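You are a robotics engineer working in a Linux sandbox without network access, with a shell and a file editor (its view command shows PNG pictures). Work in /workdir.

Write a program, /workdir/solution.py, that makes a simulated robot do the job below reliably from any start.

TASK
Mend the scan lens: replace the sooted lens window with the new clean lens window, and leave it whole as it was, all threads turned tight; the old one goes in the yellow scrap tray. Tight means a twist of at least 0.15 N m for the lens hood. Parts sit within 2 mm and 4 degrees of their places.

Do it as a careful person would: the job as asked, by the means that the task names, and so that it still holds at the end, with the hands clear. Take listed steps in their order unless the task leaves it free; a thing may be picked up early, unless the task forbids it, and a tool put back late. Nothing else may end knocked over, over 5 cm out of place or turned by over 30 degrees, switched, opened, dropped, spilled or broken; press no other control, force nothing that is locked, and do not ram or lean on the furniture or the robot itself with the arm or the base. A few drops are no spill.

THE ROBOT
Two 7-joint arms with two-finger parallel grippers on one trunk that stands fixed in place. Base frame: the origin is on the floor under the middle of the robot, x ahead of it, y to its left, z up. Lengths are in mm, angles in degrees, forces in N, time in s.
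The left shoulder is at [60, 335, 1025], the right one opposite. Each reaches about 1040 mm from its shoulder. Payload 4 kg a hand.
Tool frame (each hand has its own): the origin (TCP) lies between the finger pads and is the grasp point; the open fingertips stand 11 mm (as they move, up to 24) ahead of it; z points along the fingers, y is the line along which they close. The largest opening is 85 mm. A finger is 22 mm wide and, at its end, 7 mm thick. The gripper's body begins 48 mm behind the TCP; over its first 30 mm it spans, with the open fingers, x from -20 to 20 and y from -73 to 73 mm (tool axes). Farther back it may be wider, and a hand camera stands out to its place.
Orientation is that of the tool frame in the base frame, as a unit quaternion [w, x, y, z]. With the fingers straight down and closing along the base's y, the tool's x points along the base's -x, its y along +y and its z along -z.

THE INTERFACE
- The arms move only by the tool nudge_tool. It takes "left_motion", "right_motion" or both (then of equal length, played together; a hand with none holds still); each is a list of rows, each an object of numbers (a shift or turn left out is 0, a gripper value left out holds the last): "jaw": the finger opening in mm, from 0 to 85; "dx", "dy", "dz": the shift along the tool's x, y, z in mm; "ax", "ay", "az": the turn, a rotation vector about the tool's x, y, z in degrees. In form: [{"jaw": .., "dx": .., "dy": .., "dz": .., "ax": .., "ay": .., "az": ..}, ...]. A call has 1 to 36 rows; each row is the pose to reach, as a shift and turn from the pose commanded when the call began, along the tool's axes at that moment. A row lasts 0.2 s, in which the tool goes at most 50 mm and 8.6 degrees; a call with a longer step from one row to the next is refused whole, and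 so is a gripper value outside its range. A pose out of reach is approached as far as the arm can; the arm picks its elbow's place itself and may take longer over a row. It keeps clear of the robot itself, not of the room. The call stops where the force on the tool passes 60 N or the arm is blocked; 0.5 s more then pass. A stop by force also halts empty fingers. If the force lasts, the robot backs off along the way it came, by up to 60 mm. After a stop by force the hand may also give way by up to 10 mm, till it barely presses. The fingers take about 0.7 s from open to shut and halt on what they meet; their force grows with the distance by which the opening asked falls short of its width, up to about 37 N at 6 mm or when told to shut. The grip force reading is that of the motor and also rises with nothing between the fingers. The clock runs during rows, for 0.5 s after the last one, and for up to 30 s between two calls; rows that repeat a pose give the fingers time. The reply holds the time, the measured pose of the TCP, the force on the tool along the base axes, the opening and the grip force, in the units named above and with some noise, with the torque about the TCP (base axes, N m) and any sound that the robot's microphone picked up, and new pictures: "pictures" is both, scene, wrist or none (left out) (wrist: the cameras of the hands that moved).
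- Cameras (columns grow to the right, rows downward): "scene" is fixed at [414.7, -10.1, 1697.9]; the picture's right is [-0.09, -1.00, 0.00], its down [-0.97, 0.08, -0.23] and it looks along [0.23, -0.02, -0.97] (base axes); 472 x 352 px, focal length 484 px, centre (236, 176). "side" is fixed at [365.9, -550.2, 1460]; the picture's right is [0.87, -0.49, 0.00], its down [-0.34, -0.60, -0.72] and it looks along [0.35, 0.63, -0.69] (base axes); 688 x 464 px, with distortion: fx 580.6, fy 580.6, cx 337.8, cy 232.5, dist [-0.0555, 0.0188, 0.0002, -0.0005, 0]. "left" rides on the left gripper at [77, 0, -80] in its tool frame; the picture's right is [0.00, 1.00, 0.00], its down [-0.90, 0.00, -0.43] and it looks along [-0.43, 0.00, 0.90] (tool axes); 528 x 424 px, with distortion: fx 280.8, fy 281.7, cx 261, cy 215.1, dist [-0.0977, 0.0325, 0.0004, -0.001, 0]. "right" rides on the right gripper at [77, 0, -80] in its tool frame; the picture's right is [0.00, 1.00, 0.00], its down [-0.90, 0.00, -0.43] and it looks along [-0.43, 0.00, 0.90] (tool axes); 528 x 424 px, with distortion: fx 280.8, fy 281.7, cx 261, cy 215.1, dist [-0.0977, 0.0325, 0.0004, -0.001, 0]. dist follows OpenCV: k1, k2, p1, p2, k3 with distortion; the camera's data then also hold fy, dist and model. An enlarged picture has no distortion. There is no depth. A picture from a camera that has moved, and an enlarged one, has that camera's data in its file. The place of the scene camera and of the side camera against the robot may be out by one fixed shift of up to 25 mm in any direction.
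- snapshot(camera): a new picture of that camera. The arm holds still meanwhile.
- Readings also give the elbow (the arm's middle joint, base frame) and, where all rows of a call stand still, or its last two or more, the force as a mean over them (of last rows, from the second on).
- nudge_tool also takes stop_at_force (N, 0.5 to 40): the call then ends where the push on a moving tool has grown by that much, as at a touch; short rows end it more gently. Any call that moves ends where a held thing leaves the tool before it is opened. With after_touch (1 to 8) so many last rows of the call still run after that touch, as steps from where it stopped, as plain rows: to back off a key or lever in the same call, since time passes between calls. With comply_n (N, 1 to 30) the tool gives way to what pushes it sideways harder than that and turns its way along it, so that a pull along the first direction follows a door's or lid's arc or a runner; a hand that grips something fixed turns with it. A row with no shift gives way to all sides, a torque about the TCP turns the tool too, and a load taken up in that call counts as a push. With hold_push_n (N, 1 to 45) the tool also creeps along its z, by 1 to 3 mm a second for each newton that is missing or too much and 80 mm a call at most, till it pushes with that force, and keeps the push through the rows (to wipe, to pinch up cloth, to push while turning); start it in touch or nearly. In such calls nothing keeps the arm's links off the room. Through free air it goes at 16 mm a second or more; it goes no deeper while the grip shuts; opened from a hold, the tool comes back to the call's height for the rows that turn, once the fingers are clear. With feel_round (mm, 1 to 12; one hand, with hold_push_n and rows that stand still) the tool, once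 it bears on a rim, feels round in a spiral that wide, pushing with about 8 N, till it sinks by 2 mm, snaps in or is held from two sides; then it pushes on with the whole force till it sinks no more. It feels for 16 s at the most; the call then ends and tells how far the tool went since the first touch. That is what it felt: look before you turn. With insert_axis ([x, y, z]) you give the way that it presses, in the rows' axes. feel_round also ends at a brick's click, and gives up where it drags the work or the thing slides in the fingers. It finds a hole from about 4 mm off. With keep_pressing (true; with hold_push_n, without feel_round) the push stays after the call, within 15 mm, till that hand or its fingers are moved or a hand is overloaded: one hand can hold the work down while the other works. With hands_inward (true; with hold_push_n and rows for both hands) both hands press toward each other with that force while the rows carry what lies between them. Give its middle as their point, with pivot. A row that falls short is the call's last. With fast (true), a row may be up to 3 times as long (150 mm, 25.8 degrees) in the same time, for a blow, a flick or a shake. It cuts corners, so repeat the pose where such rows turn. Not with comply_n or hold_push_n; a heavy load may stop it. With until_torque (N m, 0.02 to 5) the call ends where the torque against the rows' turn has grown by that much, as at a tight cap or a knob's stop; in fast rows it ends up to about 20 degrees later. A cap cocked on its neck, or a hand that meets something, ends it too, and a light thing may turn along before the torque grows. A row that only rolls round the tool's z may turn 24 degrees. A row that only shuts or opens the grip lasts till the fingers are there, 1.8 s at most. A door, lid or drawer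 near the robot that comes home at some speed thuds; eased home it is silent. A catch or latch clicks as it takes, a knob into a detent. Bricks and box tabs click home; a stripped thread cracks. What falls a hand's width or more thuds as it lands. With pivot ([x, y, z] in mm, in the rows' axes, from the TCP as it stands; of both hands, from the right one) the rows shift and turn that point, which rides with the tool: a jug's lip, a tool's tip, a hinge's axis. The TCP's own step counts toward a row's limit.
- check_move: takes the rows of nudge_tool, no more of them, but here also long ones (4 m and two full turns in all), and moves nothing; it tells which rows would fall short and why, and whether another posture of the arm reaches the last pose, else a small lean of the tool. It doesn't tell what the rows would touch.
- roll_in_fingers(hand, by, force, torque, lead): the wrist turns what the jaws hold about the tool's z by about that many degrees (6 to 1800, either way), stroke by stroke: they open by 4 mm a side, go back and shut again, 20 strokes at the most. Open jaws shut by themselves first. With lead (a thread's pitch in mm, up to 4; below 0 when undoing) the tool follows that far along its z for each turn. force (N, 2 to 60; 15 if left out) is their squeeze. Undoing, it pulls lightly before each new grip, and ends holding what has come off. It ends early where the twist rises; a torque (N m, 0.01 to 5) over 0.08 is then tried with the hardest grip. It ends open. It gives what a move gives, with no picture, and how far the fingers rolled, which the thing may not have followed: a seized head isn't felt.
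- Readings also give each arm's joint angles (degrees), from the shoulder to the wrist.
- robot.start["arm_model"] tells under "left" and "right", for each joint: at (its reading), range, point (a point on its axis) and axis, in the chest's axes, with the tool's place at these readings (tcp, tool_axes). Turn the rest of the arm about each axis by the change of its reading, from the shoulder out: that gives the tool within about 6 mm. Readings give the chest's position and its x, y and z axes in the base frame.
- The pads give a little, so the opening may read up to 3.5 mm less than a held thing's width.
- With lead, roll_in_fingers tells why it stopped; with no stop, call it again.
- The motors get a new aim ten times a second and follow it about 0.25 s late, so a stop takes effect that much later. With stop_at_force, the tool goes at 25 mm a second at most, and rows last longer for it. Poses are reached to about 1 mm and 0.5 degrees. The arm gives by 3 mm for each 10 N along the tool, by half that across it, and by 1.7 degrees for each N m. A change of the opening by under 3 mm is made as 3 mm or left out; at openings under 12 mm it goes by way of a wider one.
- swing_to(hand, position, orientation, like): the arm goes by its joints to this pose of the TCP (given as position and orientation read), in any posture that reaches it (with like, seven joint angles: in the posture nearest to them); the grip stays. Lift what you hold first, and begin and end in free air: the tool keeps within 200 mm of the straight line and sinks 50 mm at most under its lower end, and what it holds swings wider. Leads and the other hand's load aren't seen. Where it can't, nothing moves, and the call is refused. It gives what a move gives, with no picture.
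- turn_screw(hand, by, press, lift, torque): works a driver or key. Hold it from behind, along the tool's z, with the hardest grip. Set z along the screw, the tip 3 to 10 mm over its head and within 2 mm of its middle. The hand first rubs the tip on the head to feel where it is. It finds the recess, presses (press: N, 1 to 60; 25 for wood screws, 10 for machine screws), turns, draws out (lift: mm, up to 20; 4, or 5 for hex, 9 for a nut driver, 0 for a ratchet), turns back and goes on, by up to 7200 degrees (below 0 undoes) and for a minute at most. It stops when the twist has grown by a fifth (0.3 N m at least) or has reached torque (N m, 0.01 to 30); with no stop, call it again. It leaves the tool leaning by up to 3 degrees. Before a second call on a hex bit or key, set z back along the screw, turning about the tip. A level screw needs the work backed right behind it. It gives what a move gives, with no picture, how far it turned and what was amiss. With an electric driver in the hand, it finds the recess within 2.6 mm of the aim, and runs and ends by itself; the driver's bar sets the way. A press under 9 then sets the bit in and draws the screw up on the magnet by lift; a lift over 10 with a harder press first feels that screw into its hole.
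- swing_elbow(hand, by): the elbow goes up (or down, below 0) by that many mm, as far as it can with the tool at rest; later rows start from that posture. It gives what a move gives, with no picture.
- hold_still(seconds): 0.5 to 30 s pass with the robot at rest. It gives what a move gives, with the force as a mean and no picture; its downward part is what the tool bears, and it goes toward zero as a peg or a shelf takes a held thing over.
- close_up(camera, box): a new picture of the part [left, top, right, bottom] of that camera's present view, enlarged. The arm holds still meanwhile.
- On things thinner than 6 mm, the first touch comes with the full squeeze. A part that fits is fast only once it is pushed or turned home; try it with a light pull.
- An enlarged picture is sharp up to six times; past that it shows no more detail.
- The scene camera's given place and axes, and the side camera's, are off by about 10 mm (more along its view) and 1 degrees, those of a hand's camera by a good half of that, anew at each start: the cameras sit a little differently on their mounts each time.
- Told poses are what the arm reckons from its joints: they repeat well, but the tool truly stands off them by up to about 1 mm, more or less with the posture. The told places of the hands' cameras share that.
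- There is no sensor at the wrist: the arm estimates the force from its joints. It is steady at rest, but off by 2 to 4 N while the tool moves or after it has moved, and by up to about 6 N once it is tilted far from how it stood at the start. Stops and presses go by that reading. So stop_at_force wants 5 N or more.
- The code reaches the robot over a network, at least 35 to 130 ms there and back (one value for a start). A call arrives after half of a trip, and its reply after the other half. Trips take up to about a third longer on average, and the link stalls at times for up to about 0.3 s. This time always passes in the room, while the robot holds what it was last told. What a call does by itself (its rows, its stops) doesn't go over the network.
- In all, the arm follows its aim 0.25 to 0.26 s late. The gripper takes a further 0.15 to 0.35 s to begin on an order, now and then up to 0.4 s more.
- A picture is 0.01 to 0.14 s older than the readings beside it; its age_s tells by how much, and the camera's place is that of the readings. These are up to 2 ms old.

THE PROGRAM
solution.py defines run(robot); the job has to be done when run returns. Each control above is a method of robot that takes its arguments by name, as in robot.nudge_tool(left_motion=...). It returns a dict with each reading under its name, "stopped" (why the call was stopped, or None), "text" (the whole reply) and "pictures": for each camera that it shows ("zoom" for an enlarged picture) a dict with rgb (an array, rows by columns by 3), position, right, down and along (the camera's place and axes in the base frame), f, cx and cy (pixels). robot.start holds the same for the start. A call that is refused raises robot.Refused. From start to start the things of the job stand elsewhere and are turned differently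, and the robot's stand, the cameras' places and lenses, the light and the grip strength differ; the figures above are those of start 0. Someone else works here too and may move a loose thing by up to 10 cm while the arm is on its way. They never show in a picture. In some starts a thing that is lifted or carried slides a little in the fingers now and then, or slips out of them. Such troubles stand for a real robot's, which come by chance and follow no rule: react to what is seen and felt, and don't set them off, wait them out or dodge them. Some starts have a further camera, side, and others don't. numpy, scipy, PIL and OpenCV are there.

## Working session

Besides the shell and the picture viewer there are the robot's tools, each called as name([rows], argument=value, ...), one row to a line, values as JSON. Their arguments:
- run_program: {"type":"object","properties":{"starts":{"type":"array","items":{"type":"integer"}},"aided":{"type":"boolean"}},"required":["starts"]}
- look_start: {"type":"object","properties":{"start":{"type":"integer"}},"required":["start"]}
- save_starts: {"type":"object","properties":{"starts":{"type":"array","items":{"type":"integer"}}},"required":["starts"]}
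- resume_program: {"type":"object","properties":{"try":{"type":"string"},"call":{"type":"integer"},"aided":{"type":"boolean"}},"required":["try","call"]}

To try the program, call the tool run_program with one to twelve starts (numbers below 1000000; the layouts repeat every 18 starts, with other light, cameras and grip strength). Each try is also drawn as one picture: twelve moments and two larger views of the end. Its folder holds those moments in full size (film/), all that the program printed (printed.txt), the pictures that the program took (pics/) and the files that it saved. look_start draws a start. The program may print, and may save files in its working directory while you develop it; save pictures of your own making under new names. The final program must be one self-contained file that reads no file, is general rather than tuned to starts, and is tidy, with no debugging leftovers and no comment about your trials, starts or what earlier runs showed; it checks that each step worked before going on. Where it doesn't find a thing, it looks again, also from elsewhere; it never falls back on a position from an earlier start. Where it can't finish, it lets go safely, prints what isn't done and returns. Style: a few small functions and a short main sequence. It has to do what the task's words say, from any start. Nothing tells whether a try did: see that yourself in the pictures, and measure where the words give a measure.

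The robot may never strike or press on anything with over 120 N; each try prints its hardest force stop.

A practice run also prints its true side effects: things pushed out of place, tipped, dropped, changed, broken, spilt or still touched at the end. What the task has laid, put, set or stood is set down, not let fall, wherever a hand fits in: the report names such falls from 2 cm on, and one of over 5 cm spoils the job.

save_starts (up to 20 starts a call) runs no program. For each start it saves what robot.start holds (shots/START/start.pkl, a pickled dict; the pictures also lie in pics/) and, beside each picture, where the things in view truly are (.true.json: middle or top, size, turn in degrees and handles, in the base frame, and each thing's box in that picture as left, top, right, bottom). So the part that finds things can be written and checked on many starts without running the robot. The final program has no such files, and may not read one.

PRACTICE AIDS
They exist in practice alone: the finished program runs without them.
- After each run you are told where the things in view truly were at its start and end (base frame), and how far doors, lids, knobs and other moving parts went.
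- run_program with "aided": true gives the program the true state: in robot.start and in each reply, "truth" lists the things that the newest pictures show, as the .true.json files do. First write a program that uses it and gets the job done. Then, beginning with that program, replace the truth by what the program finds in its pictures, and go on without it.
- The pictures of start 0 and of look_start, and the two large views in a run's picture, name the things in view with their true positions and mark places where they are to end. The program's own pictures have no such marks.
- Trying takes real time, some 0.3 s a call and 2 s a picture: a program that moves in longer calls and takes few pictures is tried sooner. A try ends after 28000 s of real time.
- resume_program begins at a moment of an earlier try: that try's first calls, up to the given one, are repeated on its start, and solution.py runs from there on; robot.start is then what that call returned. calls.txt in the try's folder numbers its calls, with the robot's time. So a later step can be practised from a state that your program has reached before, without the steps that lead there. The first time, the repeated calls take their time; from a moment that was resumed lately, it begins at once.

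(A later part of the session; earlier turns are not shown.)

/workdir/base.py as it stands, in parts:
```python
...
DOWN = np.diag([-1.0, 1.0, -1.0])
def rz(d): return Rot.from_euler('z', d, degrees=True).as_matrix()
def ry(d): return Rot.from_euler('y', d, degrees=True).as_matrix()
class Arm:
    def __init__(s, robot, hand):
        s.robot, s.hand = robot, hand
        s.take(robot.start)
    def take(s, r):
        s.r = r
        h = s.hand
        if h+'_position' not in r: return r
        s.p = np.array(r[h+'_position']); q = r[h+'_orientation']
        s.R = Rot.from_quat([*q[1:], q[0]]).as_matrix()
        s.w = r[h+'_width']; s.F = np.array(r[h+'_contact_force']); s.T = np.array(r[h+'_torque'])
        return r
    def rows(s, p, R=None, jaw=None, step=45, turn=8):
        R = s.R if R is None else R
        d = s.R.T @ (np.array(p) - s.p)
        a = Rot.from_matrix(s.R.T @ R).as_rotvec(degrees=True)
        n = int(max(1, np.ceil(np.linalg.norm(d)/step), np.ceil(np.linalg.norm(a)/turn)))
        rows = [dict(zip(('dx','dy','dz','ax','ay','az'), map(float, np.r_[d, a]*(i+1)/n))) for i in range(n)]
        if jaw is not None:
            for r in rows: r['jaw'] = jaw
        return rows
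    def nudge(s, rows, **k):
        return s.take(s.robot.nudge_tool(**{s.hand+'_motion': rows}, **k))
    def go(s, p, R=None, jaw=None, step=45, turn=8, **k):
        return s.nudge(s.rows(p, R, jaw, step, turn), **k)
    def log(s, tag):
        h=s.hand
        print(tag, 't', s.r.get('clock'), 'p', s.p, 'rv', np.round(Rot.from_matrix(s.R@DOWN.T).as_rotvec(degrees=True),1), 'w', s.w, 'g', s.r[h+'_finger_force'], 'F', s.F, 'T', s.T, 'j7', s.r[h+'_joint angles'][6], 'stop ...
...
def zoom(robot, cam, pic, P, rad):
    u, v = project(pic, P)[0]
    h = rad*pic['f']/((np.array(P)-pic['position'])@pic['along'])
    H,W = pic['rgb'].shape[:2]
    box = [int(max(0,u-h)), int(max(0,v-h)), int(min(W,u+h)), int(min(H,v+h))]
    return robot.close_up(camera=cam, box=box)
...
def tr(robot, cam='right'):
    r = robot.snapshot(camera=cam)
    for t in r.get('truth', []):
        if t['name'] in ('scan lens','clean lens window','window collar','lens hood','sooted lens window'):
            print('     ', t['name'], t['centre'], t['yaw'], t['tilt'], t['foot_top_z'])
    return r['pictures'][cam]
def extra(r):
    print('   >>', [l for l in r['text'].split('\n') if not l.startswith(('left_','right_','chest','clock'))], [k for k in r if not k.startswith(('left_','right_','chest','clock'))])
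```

View /workdir/pics/m.png

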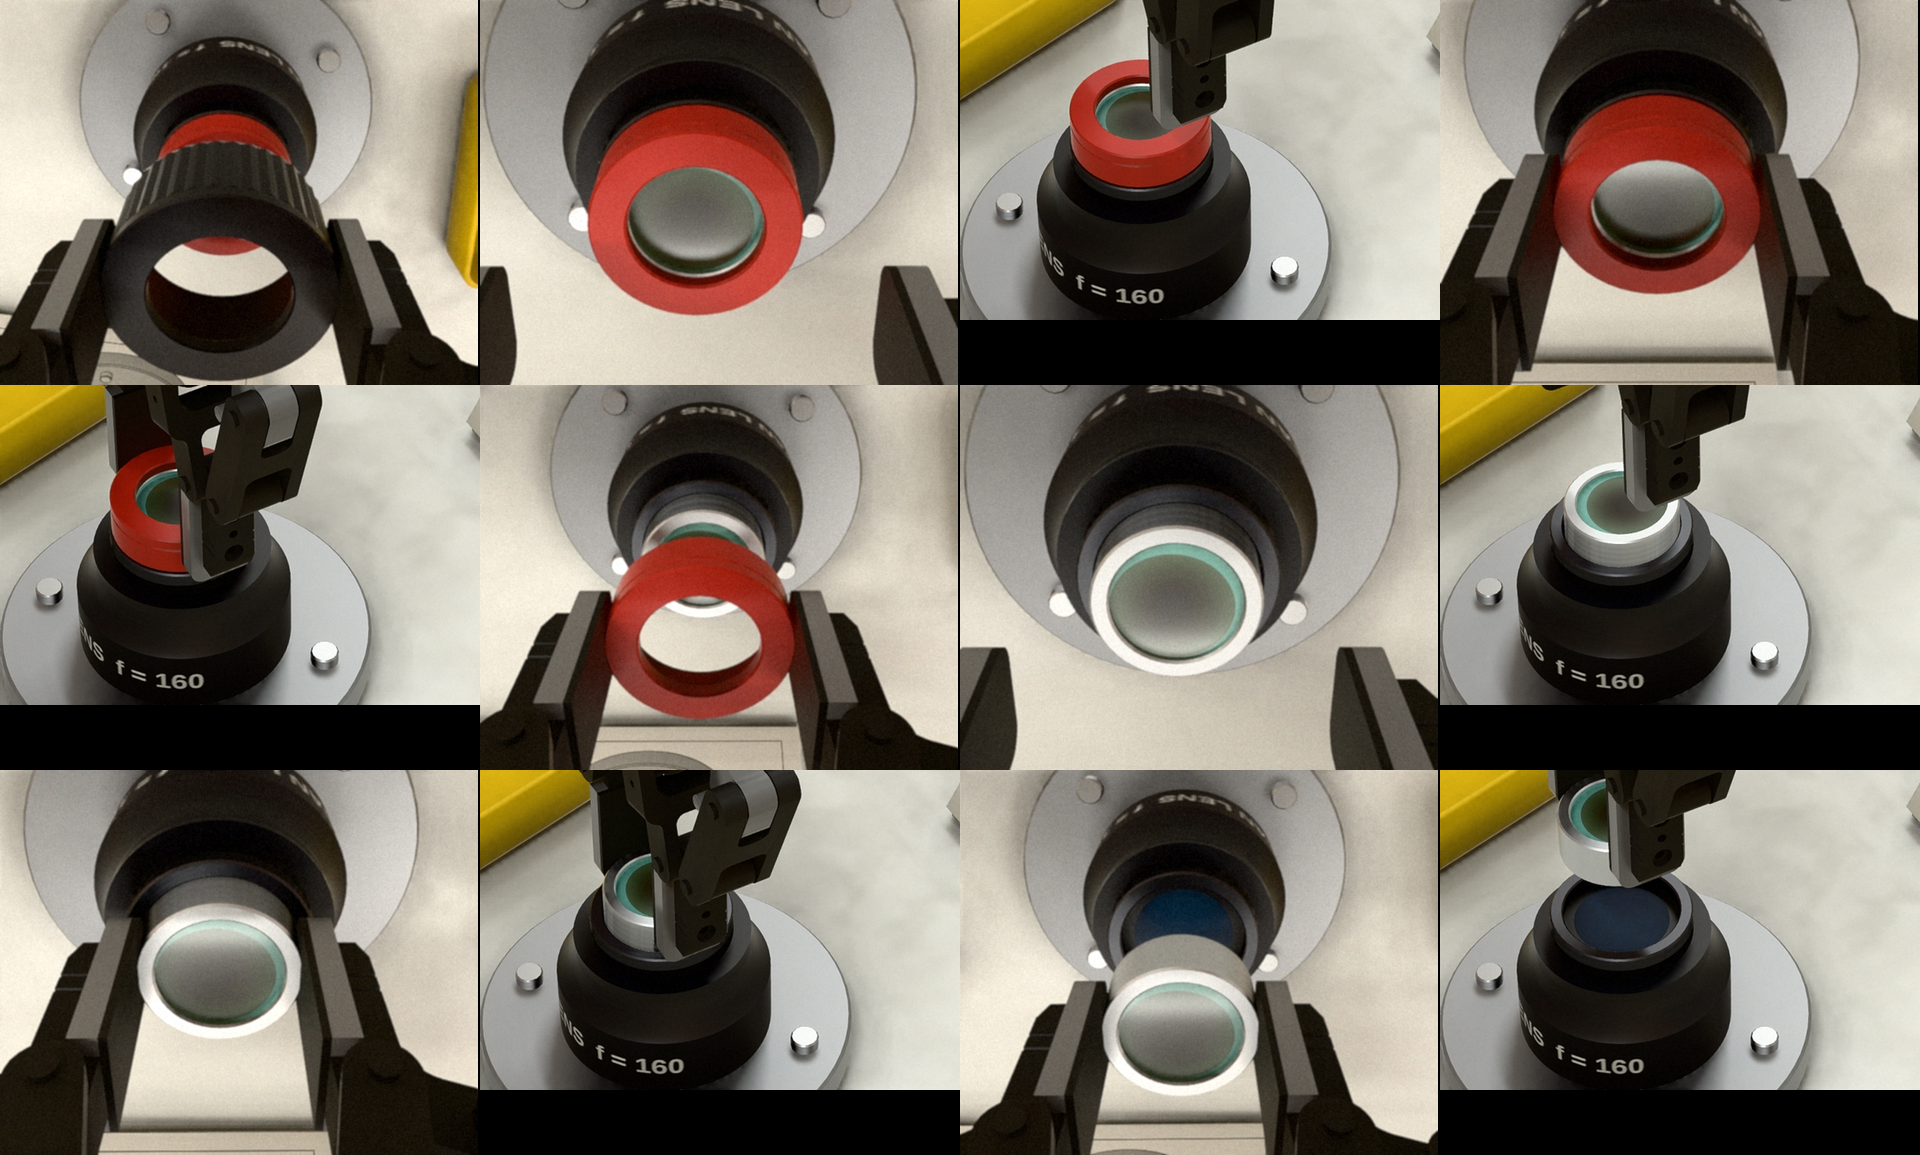

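```bash
cd /workdir; sed -n 44,50p runs/004_start0/calls.txt; python3 - <<'E'
s=open('base.py').read()
s=s.replace("""        s.take(robot.start)
""","""        s.take(robot.start)
        if not hasattr(s,'p'): s.take(robot.hold_still(seconds=0.5))
        s.sync()
    def sync(s):
        s.cp, s.cR = s.p.copy(), s.R.copy()
""")
s=s.replace("""        R = s.R if R is None else R
        d = s.R.T @ (np.array(p) - s.p)
        a = Rot.from_matrix(s.R.T @ R)""","""        R = s.cR if R is None else R
        d = s.cR.T @ (np.array(p) - s.cp)
        a = Rot.from_matrix(s.cR.T @ R)""")
s=s.replace("""        return s.take(s.robot.nudge_tool(**{s.hand+'_motion': rows}, **k))
""","""        r = s.take(s.robot.nudge_tool(**{s.hand+'_motion': rows}, **k))
        d = s.cR @ np.array([rows[-1].get(c,0.) for c in ('dx','dy','dz')]); a = np.array([rows[-1].get(c,0.) for c in ('ax','ay','az')])
        if r['stopped']:
            if d@d > 0: d = d*((s.p-s.cp)@d)/(d@d)
            if a@a > 0: a = a*(Rot.from_matrix(s.cR.T@s.R).as_rotvec(degrees=True)@a)/(a@a)
        s.cp = s.cp + d; s.cR = s.cR @ Rot.from_rotvec(a, degrees=True).as_matrix()
        if 'hold_push_n' in k: s.cp[2] = s.p[2]
        return r
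""")
open('base.py','w').write(s)
E
cat > e4.py <<'E'
import time
def run(robot):
    A = Arm(robot, 'right')
    L = np.array([659,24,0.]); H = np.array([591,-90,0.]); C=np.array([690.3,-99.7,0.])
    Z = np.array([0,0,1.])
    def test(name, z0, z1, offs):
        for o in offs:
            P = L+np.r_[o,0]
            A.go(P+z0*Z, DOWN, step=10); p0=A.p-L
            A.go(P+z1*Z, DOWN, step=2, stop_at_force=7); print(name, o, np.round(p0,1), np.round(A.p-L,1), A.F, A.w, bool(A.r['stopped']), A.r['clock'], round(time.time()%10000))
            if o is not offs[-1]: A.go(np.r_[A.cp[:2],z0], DOWN, step=8)
    test('win', 833, 822, [(1,0),(0,1.5),(-2,0),(0,-2.5),(3,0),(0,0)])
    A.nudge([{'jaw':50}]); A.go(L+860*Z, DOWN, jaw=62); tr(robot)
    A.go(C+860*Z); A.go(C+780*Z); A.go(C+766*Z,step=5); A.nudge([{'jaw':30}]); A.log('collar')
    A.go(C+850*Z,step=25); A.go(L+850*Z,step=25)
    test('col', 839, 823, [(1,0),(0,1.5),(-2,0),(0,-2.5),(3,0),(0,0)])
    A.nudge([{'jaw':58}]); A.go(L+860*Z, DOWN, jaw=72); tr(robot)
    A.go(H+860*Z); A.go(H+790*Z); A.go(H+768*Z,step=5); A.nudge([{'jaw':40}]); A.log('hood')
    A.go(H+855*Z,step=25); A.go(L+855*Z,rz(0)@DOWN,step=25)
    test('hood', 845, 820, [(1,0),(0,1.5),(-2,0),(0,-2.5),(0,0)])
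    tr(robot)
    A.nudge([{'jaw':64}]); A.log('open'); tr(robot)
    for k in range(5):
        A.nudge([{'az':-20*i} for i in range(1,16)]); A.log('back')
        A.nudge([{'jaw':44}]); A.log('grip')
        A.nudge([{'az':15*i,'dz':i*15/360} for i in range(1,21)], until_torque=0.3); A.log('turn'); extra(A.r); print(round(time.time()%10000))
        st = A.r['stopped']
        tr(robot)
        if st: break
        A.nudge([{'jaw':64}])
    A.take(robot.hold_still(seconds=1)); A.log('still')
E
cat base.py e4.py > solution.py
```

```text
44 158.0 s nudge_tool
45 159.4 s nudge_tool
46 161.7 s nudge_tool
47 162.9 s nudge_tool
48 164.1 s nudge_tool
49 165.3 s nudge_tool
50 165.4 s snapshot
```

resume_program(try="004_start0", call=47, aided=true)

```text
start 0: the program ran to its end; ended at 316 s after 89 calls; force stops 0; side effects: lens hood is still touched; picture: runs/005_start0/film.png
truly, at the start (base frame, mm): scan lens middle [659.0, 24.0, 770.0], turned -92.0 degrees; clean lens window middle [619.0, -230.0, 753.0], turned -103.0 degrees; window collar middle [659.0, 24.0, 808.0], turned -92.0 degrees; lens hood middle [659.0, 24.0, 806.0], turned -92.0 degrees; sooted lens window middle [659.0, 24.0, 803.0], turned -92.0 degrees; lens scrap top [653.0, 195.0, 744.0], turned -75.0 degrees; yellow scrap tray middle [653.0, 195.0, 753.0], turned -75.0 degrees; lens parts board middle [606.0, -238.0, 743.0], turned -90.0 degrees
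truly, at the end (base frame, mm): scan lens middle [658.0, 28.0, 771.0], turned -94.0 degrees; clean lens window middle [619.0, -230.0, 753.0], turned -103.0 degrees; window collar middle [658.0, 28.0, 808.0], turned -94.0 degrees; lens hood middle [658.0, 28.0, 806.0], turned -124.0 degrees; sooted lens window middle [658.0, 28.0, 803.0], turned -77.0 degrees; lens scrap top [653.0, 195.0, 744.0], turned -75.0 degrees; yellow scrap tray middle [653.0, 195.0, 753.0], turned -75.0 degrees; grey spacer middle [838.0, 184.0, 748.0], turned -90.0 degrees; metal card middle [868.0, 140.0, 740.0], turned -90.0 degrees; metal card middle [869.0, 141.0, 743.0], turned -90.0 degrees; metal card middle [869.0, 141.0, 742.0], turned -90.0 degrees; scan lens leaflet middle [890.0, -140.0, 873.0], turned -90.0 degrees; lens parts board middle [606.0, -238.0, 743.0], turned -90.0 degrees; grey spacer middle [897.0, 184.0, 748.0], turned -90.0 degrees; filter plug middle [770.0, -341.0, 628.0], turned 0.0 degrees
truly, parts that move: amber laser shield slides from 0 (shut) to 165 (open) mm: 165 at the start, 165 to 165 on the way, 165 at the end
ictures']
6534
      scan lens [658.0, 28.0, 770.0] -94.0 0 [740.0, 801.0]
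      clean lens window [619.0, -230.0, 753.0] -103.0 0 [746.0, 761.0]
      window collar [658.0, 28.0, 808.0] -93.0 0 [801.0, 815.0]
      lens hood [658.0, 28.0, 807.0] 23.0 0 [794.0, 820.0]
      sooted lens window [658.0, 28.0, 803.0] -76.0 0 [796.0, 811.0]
back t 293.1 p [658.8  26.4 821.7] rv [ 0.7  0.4 45.3] w 64.0 g 0.1 F [ 0.  -0.6 -1.2] T [ 0.06  0.02 -0.09] j7 176.0 stop None
grip t 294.5 p [658.1  28.1 821.8] rv [ 0.6 -0.1 45.2] w 54.1 g 33.6 F [-2.2  0.6 -0.3] T [ 0.17 -0.12 -0.09] j7 175.3 stop None
turn t 299.9 p [657.9  28.2 821. ] rv [  0.5  -0.5 104.8] w 54.1 g 33.2 F [-2.9  0.8  0.2] T [ 0.05 -0.17 -0.08] j7 -92.6 stop None
   >> ["right joints allow a turn about the tool's z of: [80.0, -280.0]"] ['stopped', 'text', "right joints allow a turn about the tool's z of", 'truth', 'pictures']
6566
      scan lens [658.0, 28.0, 770.0] -94.0 0 [740.0, 801.0]
      clean lens window [619.0, -230.0, 753.0] -103.0 0 [746.0, 761.0]
      window collar [658.0, 28.0, 808.0] -93.0 0 [801.0, 815.0]
      lens hood [658.0, 28.0, 806.0] 83.0 0 [793.0, 819.0]
      sooted lens window [658.0, 28.0, 803.0] -76.0 0 [796.0, 811.0]
back t 306.8 p [658.3  26.9 820.4] rv [ 0.6  0.  45.2] w 64.0 g 0.1 F [-1.   0.5 -0.2] T [-0.1  -0.17 -0.11] j7 175.5 stop None
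grip t 308.1 p [657.8  27.6 820.9] rv [ 0.6  0.  45.2] w 53.6 g 32.8 F [-1.5  0.8  0.7] T [-0.09 -0.12 -0.15] j7 175.5 stop None
turn t 314.6 p [658.8  28.2 820.6] rv [  -0.     0.2 -162.8] w 53.6 g 33.5 F [-1.   4.5 -0.8] T [-0.45  0.01 -0.11] j7 -8.2 stop stopped in row 15 (right hand): the torque grew by the amount asked; the commanded pose is now the measured one
   >> ["right joints allow a turn about the tool's z of: [170.0, -190.0]", 'stopped in row 15 (right hand): the torque grew by the amount asked; the commanded pose is now the measured one'] ['stopped', 'text', "right joints allow a turn about the tool's z of", 'stopped in row 15 (right hand)', 'truth', 'pictures']
6599
      scan lens [658.0, 28.0, 770.0] -94.0 0 [740.0, 801.0]
      clean lens window [619.0, -230.0, 753.0] -103.0 0 [746.0, 761.0]
      window collar [658.0, 28.0, 808.0] -95.0 0 [801.0, 815.0]
      lens hood [658.0, 28.0, 806.0] -125.0 0 [793.0, 819.0]
      sooted lens window [658.0, 28.0, 803.0] -77.0 0 [796.0, 811.0]
still t 316.2 p [658.7  28.3 820.5] rv [   0.2   -0.  -162.3] w 53.6 g 32.8 F [-0.3  2.4  0.2] T [-0.5   0.   -0.15] j7 -7.9 stop None
```

```bash
cd /workdir; R=$(ls -d runs/* | tail -1); echo $R; grep -v -e 'scan lens' -e 'clean lens window' $R/printed.txt | cut -c1-230 | head -44
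```

```text
runs/005_start0
win (1, 0) [2.000e+00 4.000e-01 8.366e+02] [2.200e+00 6.000e-01 8.263e+02] [-0.2 -0.7  4.4] 66.0 False 168.7 6321
win (0, 1.5) [  1.2   1.5 836.6] [  1.2   1.9 826.1] [ 0.2 -0.2  4.4] 66.0 False 172.3 6326
win (-2, 0) [-5.000e-01  6.000e-01  8.362e+02] [-1.300e+00  1.000e-01  8.256e+02] [ 0.7 -0.6  4.7] 66.3 False 176.1 6331
win (0, -2.5) [  1.3  -2.8 836.7] [  1.6  -2.2 826.1] [ 0.6 -0.9  4.3] 66.0 False 179.6 6336
win (3, 0) [4.100e+00 2.000e-01 8.368e+02] [ 4.600e+00 -3.000e-01  8.262e+02] [ 1.2 -0.7  4.5] 66.0 False 183.1 6340
win (0, 0) [3.000e-01 6.000e-01 8.355e+02] [8.000e-01 1.000e-01 8.257e+02] [ 0.4 -1.   4.8] 66.3 False 186.5 6345
      window collar [690.0, -98.0, 747.0] -91.0 0 [740.0, 753.0]
      lens hood [591.0, -90.0, 753.0] -96.0 0 [740.0, 766.0]
      sooted lens window [657.0, 27.0, 803.0] -74.0 0 [796.0, 811.0]
collar t 199.4 p [ 690.4 -100.   765.6] rv [0.  0.2 0. ] w 43.7 g 37.2 F [ 0.2  0.2 -0.5] T [-0.01  0.05 -0.02] j7 149.4 stop None
col (1, 0) [ 1.50e+00 -7.00e-01  8.38e+02] [ 2.300e+00 -4.000e-01  8.364e+02] [-0.7 -1.9  0.7] 43.7 True 205.6 6373
col (0, 1.5) [  0.9   1.3 838.7] [  1.7   2.  835.6] [ 0.4 -0.9  0.1] 43.7 True 209.2 6379
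col (-2, 0) [-1.300e+00 -3.000e-01  8.398e+02] [-5.000e-01  1.000e-01  8.371e+02] [-0.5  0.6  0.6] 43.7 True 212.4 6385
col (0, -2.5) [ 5.000e-01 -2.800e+00  8.392e+02] [  0.9  -2.2 837. ] [-0.2 -0.5 -0.8] 43.7 True 215.8 6391
col (3, 0) [ 3.600e+00 -6.000e-01  8.391e+02] [4.000e+00 4.000e-01 8.359e+02] [0.  0.3 1.5] 43.7 True 219.2 6397
col (0, 0) [ 8.000e-01 -1.000e-01  8.391e+02] [1.30e+00 1.00e-01 8.36e+02] [-0.1 -0.4  0.2] 43.7 True 222.7 6403
      window collar [660.0, 23.0, 814.0] -93.0 19 [798.0, 831.0]
      lens hood [591.0, -90.0, 753.0] -96.0 0 [740.0, 766.0]
      sooted lens window [657.0, 27.0, 803.0] -74.0 0 [796.0, 811.0]
hood t 232.0 p [591.2 -90.3 767.8] rv [0.  0.3 0. ] w 53.6 g 36.3 F [0.1 0.1 0.3] T [ 0.02  0.07 -0.02] j7 138.9 stop None
hood (1, 0) [  1.5  -1.1 844.9] [ 2.000e+00 -5.000e-01  8.324e+02] [-0.5 -0.1  0.6] 53.6 True 239.8 6428
hood (0, 1.5) [4.000e-01 1.100e+00 8.443e+02] [  0.    2.2 828.7] [-0.1 -0.5  1. ] 53.6 True 245.0 6438
hood (-2, 0) [-8.000e-01  3.000e-01  8.459e+02] [ -1.5   1.1 828.5] [0.5 3.5 0.9] 53.6 True 250.0 6449
hood (0, -2.5) [-2.000e-01 -1.000e+00  8.457e+02] [-8.000e-01  1.200e+00  8.285e+02] [-1.1  1.   0.9] 53.6 True 255.1 6460
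hood (0, 0) [-8.000e-01  3.700e+00  8.448e+02] [ -1.5   3.2 823.2] [0.6 1.1 0.4] 53.6 True 260.6 6472
      window collar [658.0, 27.0, 808.0] -91.0 0 [801.0, 815.0]
      lens hood [657.0, 27.0, 809.0] -96.0 0 [796.0, 822.0]
      sooted lens window [657.0, 27.0, 803.0] -74.0 0 [796.0, 811.0]
open t 261.8 p [658.6  27.2 823.1] rv [0.2 0.3 0.2] w 64.0 g 0.0 F [0.4 0.4 0.2] T [-0.18  0.01 -0.09] j7 142.4 stop None
      window collar [658.0, 27.0, 808.0] -91.0 0 [801.0, 815.0]
      lens hood [657.0, 27.0, 809.0] -96.0 0 [796.0, 822.0]
      sooted lens window [657.0, 27.0, 803.0] -74.0 0 [796.0, 811.0]
back t 265.4 p [658.6  27.8 823.2] rv [ 0.6  0.  45. ] w 64.0 g 0.1 F [ 0.   1.1 -0.2] T [-0.24  0.02  0.02] j7 175.3 stop None
grip t 266.5 p [658.3  28.1 823.4] rv [ 0.6  0.  45.2] w 53.6 g 33.5 F [-0.9  1.2  0.2] T [-0.15  0.06  0.02] j7 175.4 stop None
turn t 272.0 p [658.4  29.4 822.5] rv [  0.5  -0.7 105. ] w 53.6 g 33.0 F [-1.8  2.7  0.7] T [-0.14  0.11 -0.18] j7 -92.6 stop None
   >> ["right joints allow a turn about the tool's z of: [80.0, -280.0]"] ['stopped', 'text', "right joints allow a turn about the tool's z of", 'truth', 'pictures']
6497
      window collar [659.0, 29.0, 808.0] -93.0 0 [801.0, 815.0]
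      lens hood [658.0, 28.0, 808.0] -36.0 0 [795.0, 821.0]
      sooted lens window [659.0, 29.0, 803.0] -76.0 0 [796.0, 811.0]
back t 278.7 p [658.2  27.4 822.6] rv [ 0.6  0.  44.9] w 64.0 g 0.1 F [ 0.3  0.3 -0.3] T [ 0.1   0.12 -0.08] j7 175.2 stop None
grip t 280.1 p [657.9  27.8 822.1] rv [ 0.6  0.  45. ] w 54.1 g 32.8 F [ 0.2  0.2 -0.2] T [ 0.35  0.59 -0.12] j7 175.2 stop None
turn t 286.5 p [658.5  26.9 821.6] rv [  0.4  -0.4 105.1] w 54.1 g 32.7 F [-0.8  0.9  0.8] T [-0.33  0.18 -0.07] j7 -91.6 stop None
   >> ["right joints allow a turn about the tool's z of: [80.0, -280.0]"] ['stopped', 'text', "right joints allow a turn about the tool's z of", 'truth', 'pictures']
```

```bash
cd /workdir; cat > e5.py <<'E'
import time
np.set_printoptions(suppress=True, precision=2)
Z = np.array([0,0,1.])
def run(robot):
    T = {t['name']: t for t in robot.start['truth']}
    L = np.array(T['lens hood']['centre']); L[2]=0
    arms = {h: Arm(robot,h) for h in ('left','right')}
    data = {'survey':{}, 'cal':{'left':[], 'right':[]}, 'truth':robot.start['truth']}
    mount = {}
    for h,A in arms.items():
        pic = robot.start['pictures'][h]
        mount[h] = {k: A.R.T@(pic[k]-(A.p if k=='position' else 0)) for k in ('position','right','down','along')}
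    def cam(A):
        pic = dict(robot.start['pictures'][A.hand])
        for k,v in mount[A.hand].items(): pic[k] = A.R@v+(A.p if k=='position' else 0)
        return pic
    def shot(A,P,rad):
        pic = zoom(robot,A.hand,cam(A),P,rad)['pictures']['zoom']
        pic['tp'],pic['tR']=A.p,A.R
        return pic
    t0=time.time()
    for h,A in arms.items():
        sg = 1 if h=='left' else -1
        A.go([540,sg*190,1050], rz(sg*10)@DOWN, pictures='wrist'); A.log('survey')
        pic=A.r['pictures'][h]; pic['tp'],pic['tR']=A.p,A.R
        data['survey'][h]=pic
    dist = {h: np.linalg.norm(L[:2]-[60,330*sg]) for h,sg in (('left',1),('right',-1))}
    for h in sorted(dist,key=dist.get,reverse=True):
        A=arms[h]; sg = 1 if h=='left' else -1
        az = np.degrees(np.arctan2(L[1]-330*sg, L[0]-60))
        base = np.degrees(np.arcsin(max(0,dist[h]-685)/390))
        for tilt,side,yaw,d in ((25,0,35,190),(0,0,35,100),(0,0,125,100),(0,0,215,100),(25,0,215,100),(15,20,125,110),(25,0,35,100)):
            R = rz(az)@Rot.from_euler('x',sg*side,degrees=True).as_matrix().T@ry(-base-tilt)@rz(sg*yaw)@DOWN
            A.go(L+785*Z-R[:,2]*d, R, step=70, turn=16, fast=True); A.log('view')
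            data['cal'][h].append(shot(A,L+780*Z,70))
        if h==max(dist,key=dist.get):
            A.go([500,sg*300,1050], rz(sg*30)@DOWN)
    pickle.dump(data,open('data.pkl','wb'))
    R=rz(az+sg*90)@DOWN
    A.go(L+860*Z,R,jaw=70); A.go(L+821*Z,R,step=15); A.nudge([{'jaw':40}]); A.log('grip')
    for i in range(6):
        A.nudge([{'az':2},{'az':4},{'az':4},{'az':4}]); A.log('cw')
    tr(robot,h)
    for i in range(8):
        A.nudge([{'az':-2},{'az':-4},{'az':-4},{'az':-4}]); A.log('ccw')
    tr(robot,h)
    A.nudge([{'dz':-5},{'dz':-10},{'dz':-10},{'dz':-10},{'dz':-10}]); A.log('lift')
    A.nudge([{'dz':2},{'dz':4},{'dz':4},{'dz':4},{'dz':4}]); A.log('lift')
    print(A.r['truth'][:1], t0%10000, time.time()%10000)
E
cat base.py e5.py > solution.py
```

```text
(no output)
```

run_program(starts=[1,10,14,16], aided=true)

```text
start 1: the program ran to its end; ended at 66 s after 52 calls; force stops 0; side effects: lens hood is still touched; picture: runs/006_start1/film.png
truly, at the start (base frame, mm): scan lens middle [660.0, -29.0, 770.0], turned -123.0 degrees; clean lens window middle [469.0, -143.0, 753.0], turned -96.0 degrees; window collar middle [660.0, -29.0, 808.0], turned -123.0 degrees; lens hood middle [660.0, -29.0, 806.0], turned -123.0 degrees; sooted lens window middle [660.0, -29.0, 803.0], turned -123.0 degrees; lens scrap top [840.0, 131.0, 744.0], turned -128.0 degrees; lens parts board middle [533.0, -148.0, 743.0], turned -133.0 degrees; scan lens leaflet middle [732.0, -300.0, 873.0], turned -133.0 degrees; amber laser shield middle [846.0, -457.0, 1060.0], slid to 165.0 (shut 0.0, open 165.0); yellow scrap tray middle [840.0, 131.0, 753.0], turned -128.0 degrees
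truly, at the end (base frame, mm): scan lens middle [658.0, -30.0, 771.0], turned -123.0 degrees; clean lens window middle [469.0, -143.0, 753.0], turned -96.0 degrees; window collar middle [658.0, -30.0, 808.0], turned -122.0 degrees; lens hood middle [658.0, -30.0, 806.0], turned -115.0 degrees; sooted lens window middle [658.0, -30.0, 803.0], turned -122.0 degrees; lens scrap top [840.0, 131.0, 744.0], turned -128.0 degrees; lens parts board middle [533.0, -148.0, 743.0], turned -133.0 degrees; yellow scrap tray middle [840.0, 131.0, 753.0], turned -128.0 degrees; scan lens leaflet middle [732.0, -300.0, 873.0], turned -133.0 degrees; metal card middle [925.0, -90.0, 740.0], turned -135.0 degrees; grey spacer middle [934.0, -38.0, 748.0], turned -135.0 degrees; metal card middle [926.0, -90.0, 743.0], turned -135.0 degrees; metal card middle [926.0, -90.0, 741.0], turned -136.0 degrees; grey spacer middle [976.0, -80.0, 748.0], turned -135.0 degrees
truly, parts that move: amber laser shield slides from 0 (shut) to 165 (open) mm: 165 at the start, 165 to 165 on the way, 165 at the end
 [660.1 -30.2 820.9] rv [ -0.1  -0.1 -79.1] w 53.9 g 43.6 F [ 0.9 -1.8  2.8] T [-0.31  0.38 -0.01] j7 75.1 stop None
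cw t 49.2 p [660.  -30.1 820.9] rv [ -0.3  -0.3 -83.5] w 53.9 g 43.9 F [ 1.2 -3.1  2.7] T [-0.27  0.44  0.06] j7 71.0 stop None
cw t 50.6 p [660.  -30.1 820.9] rv [ -0.3  -0.3 -87.2] w 53.9 g 43.5 F [ 0.3 -3.9  0.6] T [ 0.17 -0.51 -0.08] j7 67.5 stop None
      scan lens [660.0, -30.0, 771.0] -125.0 0 [740.0, 801.0]
      clean lens window [469.0, -143.0, 753.0] -96.0 0 [746.0, 761.0]
      window collar [660.0, -30.0, 808.0] -130.0 0 [801.0, 815.0]
      lens hood [660.0, -30.0, 806.0] -147.0 0 [793.0, 819.0]
      sooted lens window [660.0, -30.0, 803.0] -128.0 0 [796.0, 811.0]
ccw t 52.2 p [660.  -30.1 820.9] rv [ -0.1  -0.1 -83.7] w 53.9 g 43.9 F [ 1.5 -3.   2.1] T [-0.27  0.37 -0.03] j7 71.0 stop None
ccw t 53.7 p [659.9 -29.7 820.8] rv [ -0.1  -0.1 -79.6] w 53.9 g 43.8 F [-0.3 -0.7 -0.4] T [-0.15 -0.68 -0.07] j7 74.6 stop None
ccw t 55.1 p [659.7 -29.4 820.8] rv [ -0.1   0.  -75.5] w 53.9 g 43.7 F [-2.3 -1.   2.1] T [-0.07 -0.49 -0.09] j7 78.3 stop None
ccw t 56.5 p [659.8 -29.2 820.5] rv [ -0.1   0.  -71.4] w 53.9 g 44.1 F [0.4 0.1 0.1] T [-0.26  0.45 -0.05] j7 82.0 stop None
ccw t 58.0 p [659.8 -29.1 820.4] rv [ -0.1   0.  -67.2] w 53.9 g 43.6 F [-0.5  0.   0.3] T [-0.25  0.41  0.05] j7 85.9 stop None
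ccw t 59.4 p [659.7 -29.1 820.3] rv [ -0.1   0.  -63.3] w 53.9 g 43.9 F [-0.6 -1.4  1.4] T [-0.1   0.45 -0.1 ] j7 89.4 stop None
ccw t 60.9 p [659.7 -29.1 820.1] rv [  0.   -0.1 -59.5] w 53.9 g 43.6 F [0.2 0.4 0.9] T [-0.49  0.45  0.  ] j7 92.9 stop None
ccw t 62.3 p [659.7 -29.  820.1] rv [  0.   -0.2 -55.4] w 53.9 g 43.3 F [ 0.5 -0.5  0.2] T [-0.13  0.05 -0.06] j7 96.7 stop None
      scan lens [660.0, -29.0, 771.0] -123.0 0 [740.0, 801.0]
      clean lens window [469.0, -143.0, 753.0] -96.0 0 [746.0, 761.0]
      window collar [660.0, -29.0, 808.0] -122.0 0 [801.0, 815.0]
      lens hood [660.0, -29.0, 806.0] -115.0 0 [793.0, 819.0]
      sooted lens window [660.0, -29.0, 803.0] -122.0 0 [796.0, 811.0]
lift t 64.1 p [657.9 -29.9 820.5] rv [ -0.5   0.1 -55.3] w 53.9 g 44.2 F [-2.3 -1.4 -9.8] T [ 0.02 -0.03 -0.04] j7 96.7 stop None
lift t 65.7 p [658.1 -29.9 820.3] rv [ -0.1   0.1 -55.3] w 53.9 g 43.7 F [-3.1 -1.6 -8.2] T [ 0.04  0.04 -0.09] j7 96.7 stop None
[{'name': 'scan lens', 'centre': [658.0, -30.0, 771.0], 'size': [120.0, 120.0, 61.0], 'yaw': -123.0, 'tilt': 0, 'foot_top_z': [740.0, 801.0]}] 6771.588435649872 6877.976172208786

start 10: the program ran to its end; ended at 60 s after 52 calls; force stops 0; side effects: lens hood is still touched; picture: runs/006_start10/film.png
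truly, at the start (base frame, mm): scan lens middle [665.0, 7.0, 770.0], turned -142.0 degrees; clean lens window middle [540.0, -95.0, 753.0], turned 74.0 degrees; window collar middle [665.0, 7.0, 808.0], turned -142.0 degrees; lens hood middle [665.0, 7.0, 806.0], turned -142.0 degrees; sooted lens window middle [665.0, 7.0, 803.0], turned -142.0 degrees; lens scrap top [810.0, 102.0, 744.0], turned -146.0 degrees; lens parts board middle [532.0, -192.0, 743.0], turned -148.0 degrees; scan lens leaflet middle [737.0, -316.0, 873.0], turned -134.0 degrees; filter plug middle [516.0, -361.0, 628.0], turned -45.0 degrees; amber laser shield middle [846.0, -457.0, 1060.0], slid to 165.0 (shut 0.0, open 165.0)
truly, at the end (base frame, mm): scan lens middle [664.0, 7.0, 771.0], turned -142.0 degrees; clean lens window middle [540.0, -95.0, 753.0], turned 74.0 degrees; window collar middle [665.0, 7.0, 808.0], turned -140.0 degrees; lens hood middle [665.0, 7.0, 806.0], turned -134.0 degrees; sooted lens window middle [665.0, 7.0, 803.0], turned -141.0 degrees; lens scrap top [810.0, 102.0, 744.0], turned -146.0 degrees; yellow scrap tray middle [810.0, 102.0, 753.0], turned -146.0 degrees; lens parts board middle [532.0, -192.0, 743.0], turned -148.0 degrees; grey spacer middle [934.0, -38.0, 748.0], turned -135.0 degrees; metal card middle [925.0, -90.0, 740.0], turned -135.0 degrees; metal card middle [926.0, -90.0, 743.0], turned -135.0 degrees; metal card middle [926.0, -90.0, 741.0], turned -136.0 degrees; metal card middle [926.0, -90.0, 742.0], turned -135.0 degrees; scan lens leaflet middle [737.0, -316.0, 873.0], turned -134.0 degrees; grey spacer middle [976.0, -80.0, 748.0], turned -135.0 degrees; amber laser shield middle [846.0, -457.0, 1060.0], slid to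 165.0 (shut 0.0, open 165.0)
truly, parts that move: amber laser shield slides from 0 (shut) to 165 (open) mm: 165 at the start, 165 to 165 on the way, 165 at the end
T [ 0.07 -0.01  0.13] j7 100.0 stop None
cw t 43.0 p [664.5   7.  820.7] rv [ 0.2  0.1 45.9] w 54.0 g 21.7 F [-2.5 -1.1  0.5] T [0.2  0.53 0.08] j7 103.7 stop None
cw t 44.4 p [664.5   7.1 820.7] rv [ 0.2  0.2 41.9] w 54.0 g 21.9 F [-3.6  1.8 -0.1] T [-0.24  0.17  0.01] j7 107.4 stop None
cw t 45.7 p [664.4   7.  820.7] rv [ 0.3 -0.1 38. ] w 54.0 g 22.1 F [-2.   0.5  1.3] T [0.04 0.51 0.13] j7 111.0 stop None
      scan lens [665.0, 7.0, 770.0] -142.0 0 [740.0, 801.0]
      clean lens window [540.0, -95.0, 753.0] 74.0 0 [746.0, 761.0]
      window collar [665.0, 7.0, 808.0] -146.0 0 [801.0, 815.0]
      lens hood [665.0, 7.0, 806.0] -165.0 0 [793.0, 819.0]
      sooted lens window [665.0, 7.0, 803.0] -145.0 0 [796.0, 811.0]
ccw t 47.1 p [664.6   7.1 820.7] rv [ 0.1  0.2 41.9] w 54.0 g 22.2 F [-2.9 -0.7  0.3] T [-0.14  0.09 -0.03] j7 107.5 stop None
ccw t 48.4 p [664.6   7.1 820.7] rv [ 0.2  0.1 45.8] w 54.0 g 21.5 F [-1.5 -1.   1.2] T [-0.05  0.45  0.03] j7 103.8 stop None
ccw t 49.8 p [664.7   7.2 820.7] rv [ 0.2  0.4 49.7] w 54.0 g 21.7 F [-3.  -0.5  0.4] T [-0.06  0.12  0.06] j7 100.2 stop None
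ccw t 51.1 p [664.7   7.2 820.7] rv [ 0.2  0.1 53.7] w 54.0 g 21.8 F [-0.7 -0.2  1.7] T [-0.07  0.42  0.07] j7 96.3 stop None
ccw t 52.5 p [664.7   7.2 820.7] rv [ 0.2  0.1 57.8] w 54.0 g 21.8 F [-0.1 -0.7  0.4] T [0.08 0.42 0.02] j7 92.5 stop None
ccw t 53.8 p [664.7   7.3 820.7] rv [ 0.1  0.1 61.8] w 54.0 g 21.2 F [ 0.3 -0.8 -0.1] T [-0.25 -0.19 -0.08] j7 88.8 stop None
ccw t 55.2 p [664.7   7.3 820.7] rv [ 0.2  0.1 65.8] w 54.0 g 21.4 F [-1.8  1.9  1.2] T [ 0.06  0.18 -0.07] j7 85.0 stop None
ccw t 56.5 p [664.7   7.2 820.7] rv [ 0.4  0.1 69.6] w 54.0 g 21.2 F [-0.9  2.6  0.3] T [ 0.12  0.27 -0.04] j7 81.3 stop None
      scan lens [665.0, 7.0, 770.0] -142.0 0 [740.0, 801.0]
      clean lens window [540.0, -95.0, 753.0] 74.0 0 [746.0, 761.0]
      window collar [665.0, 7.0, 808.0] -140.0 0 [801.0, 815.0]
      lens hood [665.0, 7.0, 806.0] -134.0 0 [793.0, 819.0]
      sooted lens window [665.0, 7.0, 803.0] -141.0 0 [796.0, 811.0]
lift t 58.1 p [664.5   7.3 820.8] rv [ 0.5  0.2 69.6] w 54.0 g 21.8 F [  2.1   0.1 -11.9] T [-0.04  0.03 -0.03] j7 81.2 stop None
lift t 59.7 p [664.5   7.3 820.8] rv [ 0.5  0.2 69.6] w 54.0 g 22.0 F [ -0.5   1.2 -10.9] T [ 0.04  0.19 -0.03] j7 81.2 stop None
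[{'name': 'scan lens', 'centre': [664.0, 7.0, 771.0], 'size': [120.0, 120.0, 61.0], 'yaw': -142.0, 'tilt': 0, 'foot_top_z': [740.0, 801.0]}] 6764.704608440399 6864.290369272232

start 14: the program ran to its end; ended at 61 s after 52 calls; force stops 0; side effects: none; picture: runs/006_start14/film.png
truly, at the start (base frame, mm): scan lens middle [612.0, -122.0, 770.0], turned -106.0 degrees; clean lens window middle [689.0, -361.0, 753.0], turned -114.0 degrees; window collar middle [612.0, -122.0, 808.0], turned -106.0 degrees; lens hood middle [612.0, -122.0, 806.0], turned -106.0 degrees; sooted lens window middle [612.0, -122.0, 803.0], turned -106.0 degrees; lens scrap top [611.0, 123.0, 744.0], turned -100.0 degrees; yellow scrap tray middle [611.0, 123.0, 753.0], turned -100.0 degrees; lens parts board middle [655.0, -337.0, 743.0], turned -91.0 degrees
truly, at the end (base frame, mm): scan lens middle [612.0, -122.0, 770.0], turned -106.0 degrees; clean lens window middle [689.0, -361.0, 753.0], turned -114.0 degrees; window collar middle [612.0, -122.0, 808.0], turned -108.0 degrees; lens hood middle [612.0, -122.0, 806.0], turned -108.0 degrees; sooted lens window middle [612.0, -122.0, 803.0], turned -107.0 degrees; lens scrap top [611.0, 123.0, 744.0], turned -100.0 degrees; yellow scrap tray middle [611.0, 123.0, 753.0], turned -100.0 degrees; lens parts board middle [655.0, -337.0, 743.0], turned -91.0 degrees; scan lens leaflet middle [890.0, -240.0, 873.0], turned -90.0 degrees; grey spacer middle [838.0, 83.0, 748.0], turned -90.0 degrees; metal card middle [869.0, 41.0, 743.0], turned -90.0 degrees; metal card middle [868.0, 40.0, 740.0], turned -90.0 degrees; metal card middle [869.0, 41.0, 742.0], turned -90.0 degrees; metal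 card middle [869.0, 41.0, 741.0], turned -91.0 degrees; grey spacer middle [897.0, 83.0, 748.0], turned -90.0 degrees; filter plug middle [770.0, -441.0, 628.0], turned 0.0 degrees
cw t 44.1 p [653.5 -92.6 840.8] rv [  9.6   0.4 -85.4] w 40.1 g 0.0 F [-0.6 -0.9  1.2] T [ 0.34 -0.26  0.02] j7 96.9 stop None
cw t 45.5 p [653.4 -93.  840.9] rv [  9.7   1.  -89.5] w 40.1 g 0.1 F [-0.8 -0.8 -0.3] T [ 0.25 -0.2   0.  ] j7 93.2 stop None
cw t 46.8 p [653.1 -92.7 840.5] rv [  9.5   1.4 -93.6] w 40.5 g 0.0 F [ 0.  -0.5  0.9] T [0.11 0.15 0.  ] j7 89.3 stop None
      scan lens [612.0, -122.0, 770.0] -106.0 0 [740.0, 801.0]
      clean lens window [689.0, -361.0, 753.0] -114.0 0 [746.0, 761.0]
      window collar [612.0, -122.0, 808.0] -106.0 0 [801.0, 815.0]
      lens hood [612.0, -122.0, 806.0] -106.0 0 [793.0, 819.0]
      sooted lens window [612.0, -122.0, 803.0] -106.0 0 [796.0, 811.0]
ccw t 48.3 p [653.2 -92.5 840.1] rv [  9.3   1.3 -89.5] w 40.1 g 0.0 F [-0.1  0.7  0.7] T [-0.04  0.1  -0.08] j7 93.5 stop None
ccw t 49.6 p [652.8 -91.6 840.2] rv [  9.3   0.8 -85.4] w 40.1 g 0.0 F [-0.2  4.3 -0.1] T [ 0.09 -0.16 -0.15] j7 97.1 stop None
ccw t 51.1 p [652.5 -90.6 840.5] rv [  9.6   0.8 -81.7] w 40.1 g 0.1 F [-1.1  4.9  0.6] T [ 0.03 -0.23 -0.16] j7 100.6 stop None
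ccw t 52.4 p [653.4 -90.6 840.6] rv [  9.4   0.1 -77.6] w 40.1 g 0.1 F [-0.9  3.2 -0.6] T [ 0.26 -0.21 -0.14] j7 103.8 stop None
ccw t 53.8 p [653.6 -91.5 840.8] rv [  9.5  -0.4 -73.7] w 40.1 g 0.0 F [-1.2  1.1  0.4] T [ 0.33 -0.17 -0.06] j7 107.3 stop None
ccw t 55.2 p [653.6 -92.3 840.7] rv [  9.2  -0.7 -69.6] w 40.1 g 0.1 F [0.1 0.5 0.5] T [0.45 0.02 0.05] j7 110.8 stop None
ccw t 56.5 p [654.  -93.1 840.6] rv [  9.2  -1.1 -65.6] w 40.1 g 0.1 F [1.8 2.4 2.1] T [-0.24  0.28  0.1 ] j7 114.5 stop None
ccw t 57.9 p [653.5 -92.9 840.5] rv [  9.   -1.2 -61.8] w 40.1 g 0.0 F [1.6 1.8 0.8] T [0.13 0.12 0.07] j7 118.5 stop None
      scan lens [612.0, -122.0, 770.0] -106.0 0 [740.0, 801.0]
      clean lens window [689.0, -361.0, 753.0] -114.0 0 [746.0, 761.0]
      window collar [612.0, -122.0, 808.0] -108.0 0 [801.0, 815.0]
      lens hood [612.0, -122.0, 806.0] -108.0 0 [793.0, 819.0]
      sooted lens window [612.0, -122.0, 803.0] -107.0 0 [796.0, 811.0]
lift t 59.5 p [652.1 -94.4 849.9] rv [  9.   -1.3 -61.8] w 40.5 g 0.0 F [-0.1 -1.  -1.1] T [0.19 0.13 0.03] j7 118.2 stop None
lift t 61.1 p [652.5 -94.2 846.4] rv [  9.   -1.3 -61.8] w 40.5 g 0.1 F [-0.8 -2.2  0.6] T [0.33 0.03 0.04] j7 118.3 stop None
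[{'name': 'scan lens', 'centre': [612.0, -122.0, 770.0], 'size': [120.0, 120.0, 61.0], 'yaw': -106.0, 'tilt': 0, 'foot_top_z': [740.0, 801.0]}] 6771.5723485946655 6856.183877944946

start 16: the program ran to its end; ended at 66 s after 52 calls; force stops 0; side effects: lens hood is still touched; picture: runs/006_start16/film.png
truly, at the start (base frame, mm): scan lens middle [738.0, 114.0, 770.0], turned -53.0 degrees; clean lens window middle [673.0, -75.0, 753.0], turned -176.0 degrees; window collar middle [738.0, 114.0, 808.0], turned -53.0 degrees; lens hood middle [738.0, 114.0, 806.0], turned -53.0 degrees; sooted lens window middle [738.0, 114.0, 803.0], turned -53.0 degrees; lens scrap top [700.0, 370.0, 744.0], turned -105.0 degrees; lens parts board middle [669.0, -141.0, 743.0], turned -81.0 degrees; yellow scrap tray middle [700.0, 370.0, 753.0], turned -105.0 degrees
truly, at the end (base frame, mm): scan lens middle [737.0, 114.0, 771.0], turned -53.0 degrees; clean lens window middle [673.0, -75.0, 753.0], turned -176.0 degrees; window collar middle [737.0, 114.0, 808.0], turned -51.0 degrees; lens hood middle [737.0, 114.0, 806.0], turned -46.0 degrees; sooted lens window middle [737.0, 114.0, 803.0], turned -52.0 degrees; lens scrap top [700.0, 370.0, 744.0], turned -105.0 degrees; metal card middle [918.0, 240.0, 740.0], turned -90.0 degrees; metal card middle [919.0, 241.0, 743.0], turned -90.0 degrees; metal card middle [919.0, 241.0, 741.0], turned -91.0 degrees; metal card middle [919.0, 241.0, 742.0], turned -90.0 degrees; grey spacer middle [888.0, 283.0, 748.0], turned -90.0 degrees; scan lens leaflet middle [940.0, -40.0, 873.0], turned -90.0 degrees; yellow scrap tray middle [700.0, 370.0, 753.0], turned -105.0 degrees; lens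 parts board middle [669.0, -141.0, 743.0], turned -81.0 degrees; grey spacer middle [947.0, 283.0, 748.0], turned -90.0 degrees; filter plug middle [820.0, -241.0, 628.0], turned 0.0 degrees
5 0.2 4.1] T [-0.13  0.21  0.12] j7 101.6 stop None
cw t 48.1 p [738.3 113.9 821. ] rv [ 0.1  0.  56.5] w 53.8 g 32.9 F [1.6 1.2 5.6] T [-0.36 -0.12  0.22] j7 105.4 stop None
cw t 49.5 p [738.3 113.9 821. ] rv [ 0.1  0.  52.5] w 53.8 g 33.5 F [4.6 0.9 3. ] T [-0.23  0.63  0.19] j7 109.3 stop None
cw t 50.9 p [738.2 113.9 821. ] rv [ 0.1  0.  48.5] w 53.8 g 33.0 F [2.  1.3 1.1] T [-0.39 -0.08 -0.11] j7 113.1 stop None
      scan lens [738.0, 113.0, 770.0] -53.0 0 [740.0, 801.0]
      clean lens window [673.0, -75.0, 753.0] -176.0 0 [746.0, 761.0]
      window collar [738.0, 113.0, 808.0] -58.0 0 [801.0, 815.0]
      lens hood [738.0, 113.0, 806.0] -77.0 0 [793.0, 819.0]
      sooted lens window [738.0, 113.0, 803.0] -57.0 0 [796.0, 811.0]
ccw t 52.5 p [738.3 113.9 821. ] rv [ 0.1  0.  52.5] w 53.8 g 33.0 F [0.2 0.8 3.2] T [-0.32 -0.35 -0.05] j7 109.2 stop None
ccw t 53.9 p [738.3 113.9 821. ] rv [ 0.  -0.1 56.5] w 53.8 g 32.8 F [3.5 1.1 2. ] T [-0.08  0.67  0.28] j7 105.4 stop None
ccw t 55.4 p [738.3 113.9 821. ] rv [ 0.1  0.  60.4] w 53.8 g 32.9 F [1.5 0.1 2.8] T [-0.37 -0.29  0.04] j7 101.5 stop None
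ccw t 56.8 p [738.3 114.  821. ] rv [ 0.1  0.  64.5] w 53.8 g 32.9 F [1.8 1.1 1.8] T [-0.35 -0.06  0.  ] j7 97.5 stop None
ccw t 58.2 p [738.3 114.1 820.9] rv [ 0.1  0.  68.2] w 53.8 g 32.2 F [ 1.6 -0.4  2.5] T [-0.17 -0.34  0.08] j7 94.0 stop None
ccw t 59.6 p [738.3 114.2 820.9] rv [ 0.1  0.  72.4] w 53.8 g 32.6 F [2.7 0.4 3. ] T [-0.14  0.59  0.12] j7 89.9 stop None
ccw t 61.1 p [738.4 114.3 820.9] rv [ 0.1  0.1 76.2] w 53.8 g 33.1 F [ 1.8 -0.7  3.4] T [0.19 0.31 0.16] j7 86.2 stop None
ccw t 62.5 p [738.4 114.4 820.9] rv [ 0.1  0.1 80.5] w 53.8 g 32.7 F [-1.9  0.8  5. ] T [-0.22 -0.41 -0.01] j7 82.0 stop None
      scan lens [738.0, 114.0, 770.0] -53.0 0 [740.0, 801.0]
      clean lens window [673.0, -75.0, 753.0] -176.0 0 [746.0, 761.0]
      window collar [738.0, 114.0, 808.0] -51.0 0 [801.0, 815.0]
      lens hood [738.0, 114.0, 806.0] -46.0 0 [793.0, 819.0]
      sooted lens window [738.0, 114.0, 803.0] -52.0 0 [796.0, 811.0]
lift t 64.3 p [737.7 114.6 821. ] rv [ 0.2  0.2 80.5] w 53.8 g 32.5 F [ 1.4 -0.9 -5.5] T [-0.2  -0.17  0.03] j7 82.0 stop None
lift t 66.0 p [737.8 114.6 821. ] rv [ 0.2  0.1 80.5] w 53.8 g 32.9 F [-0.4  0.  -5.2] T [-0.24  0.13  0.06] j7 82.0 stop None
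[{'name': 'scan lens', 'centre': [737.0, 114.0, 771.0], 'size': [120.0, 120.0, 61.0], 'yaw': -53.0, 'tilt': 0, 'foot_top_z': [740.0, 801.0]}] 6771.468410253525 6878.931232213974
```

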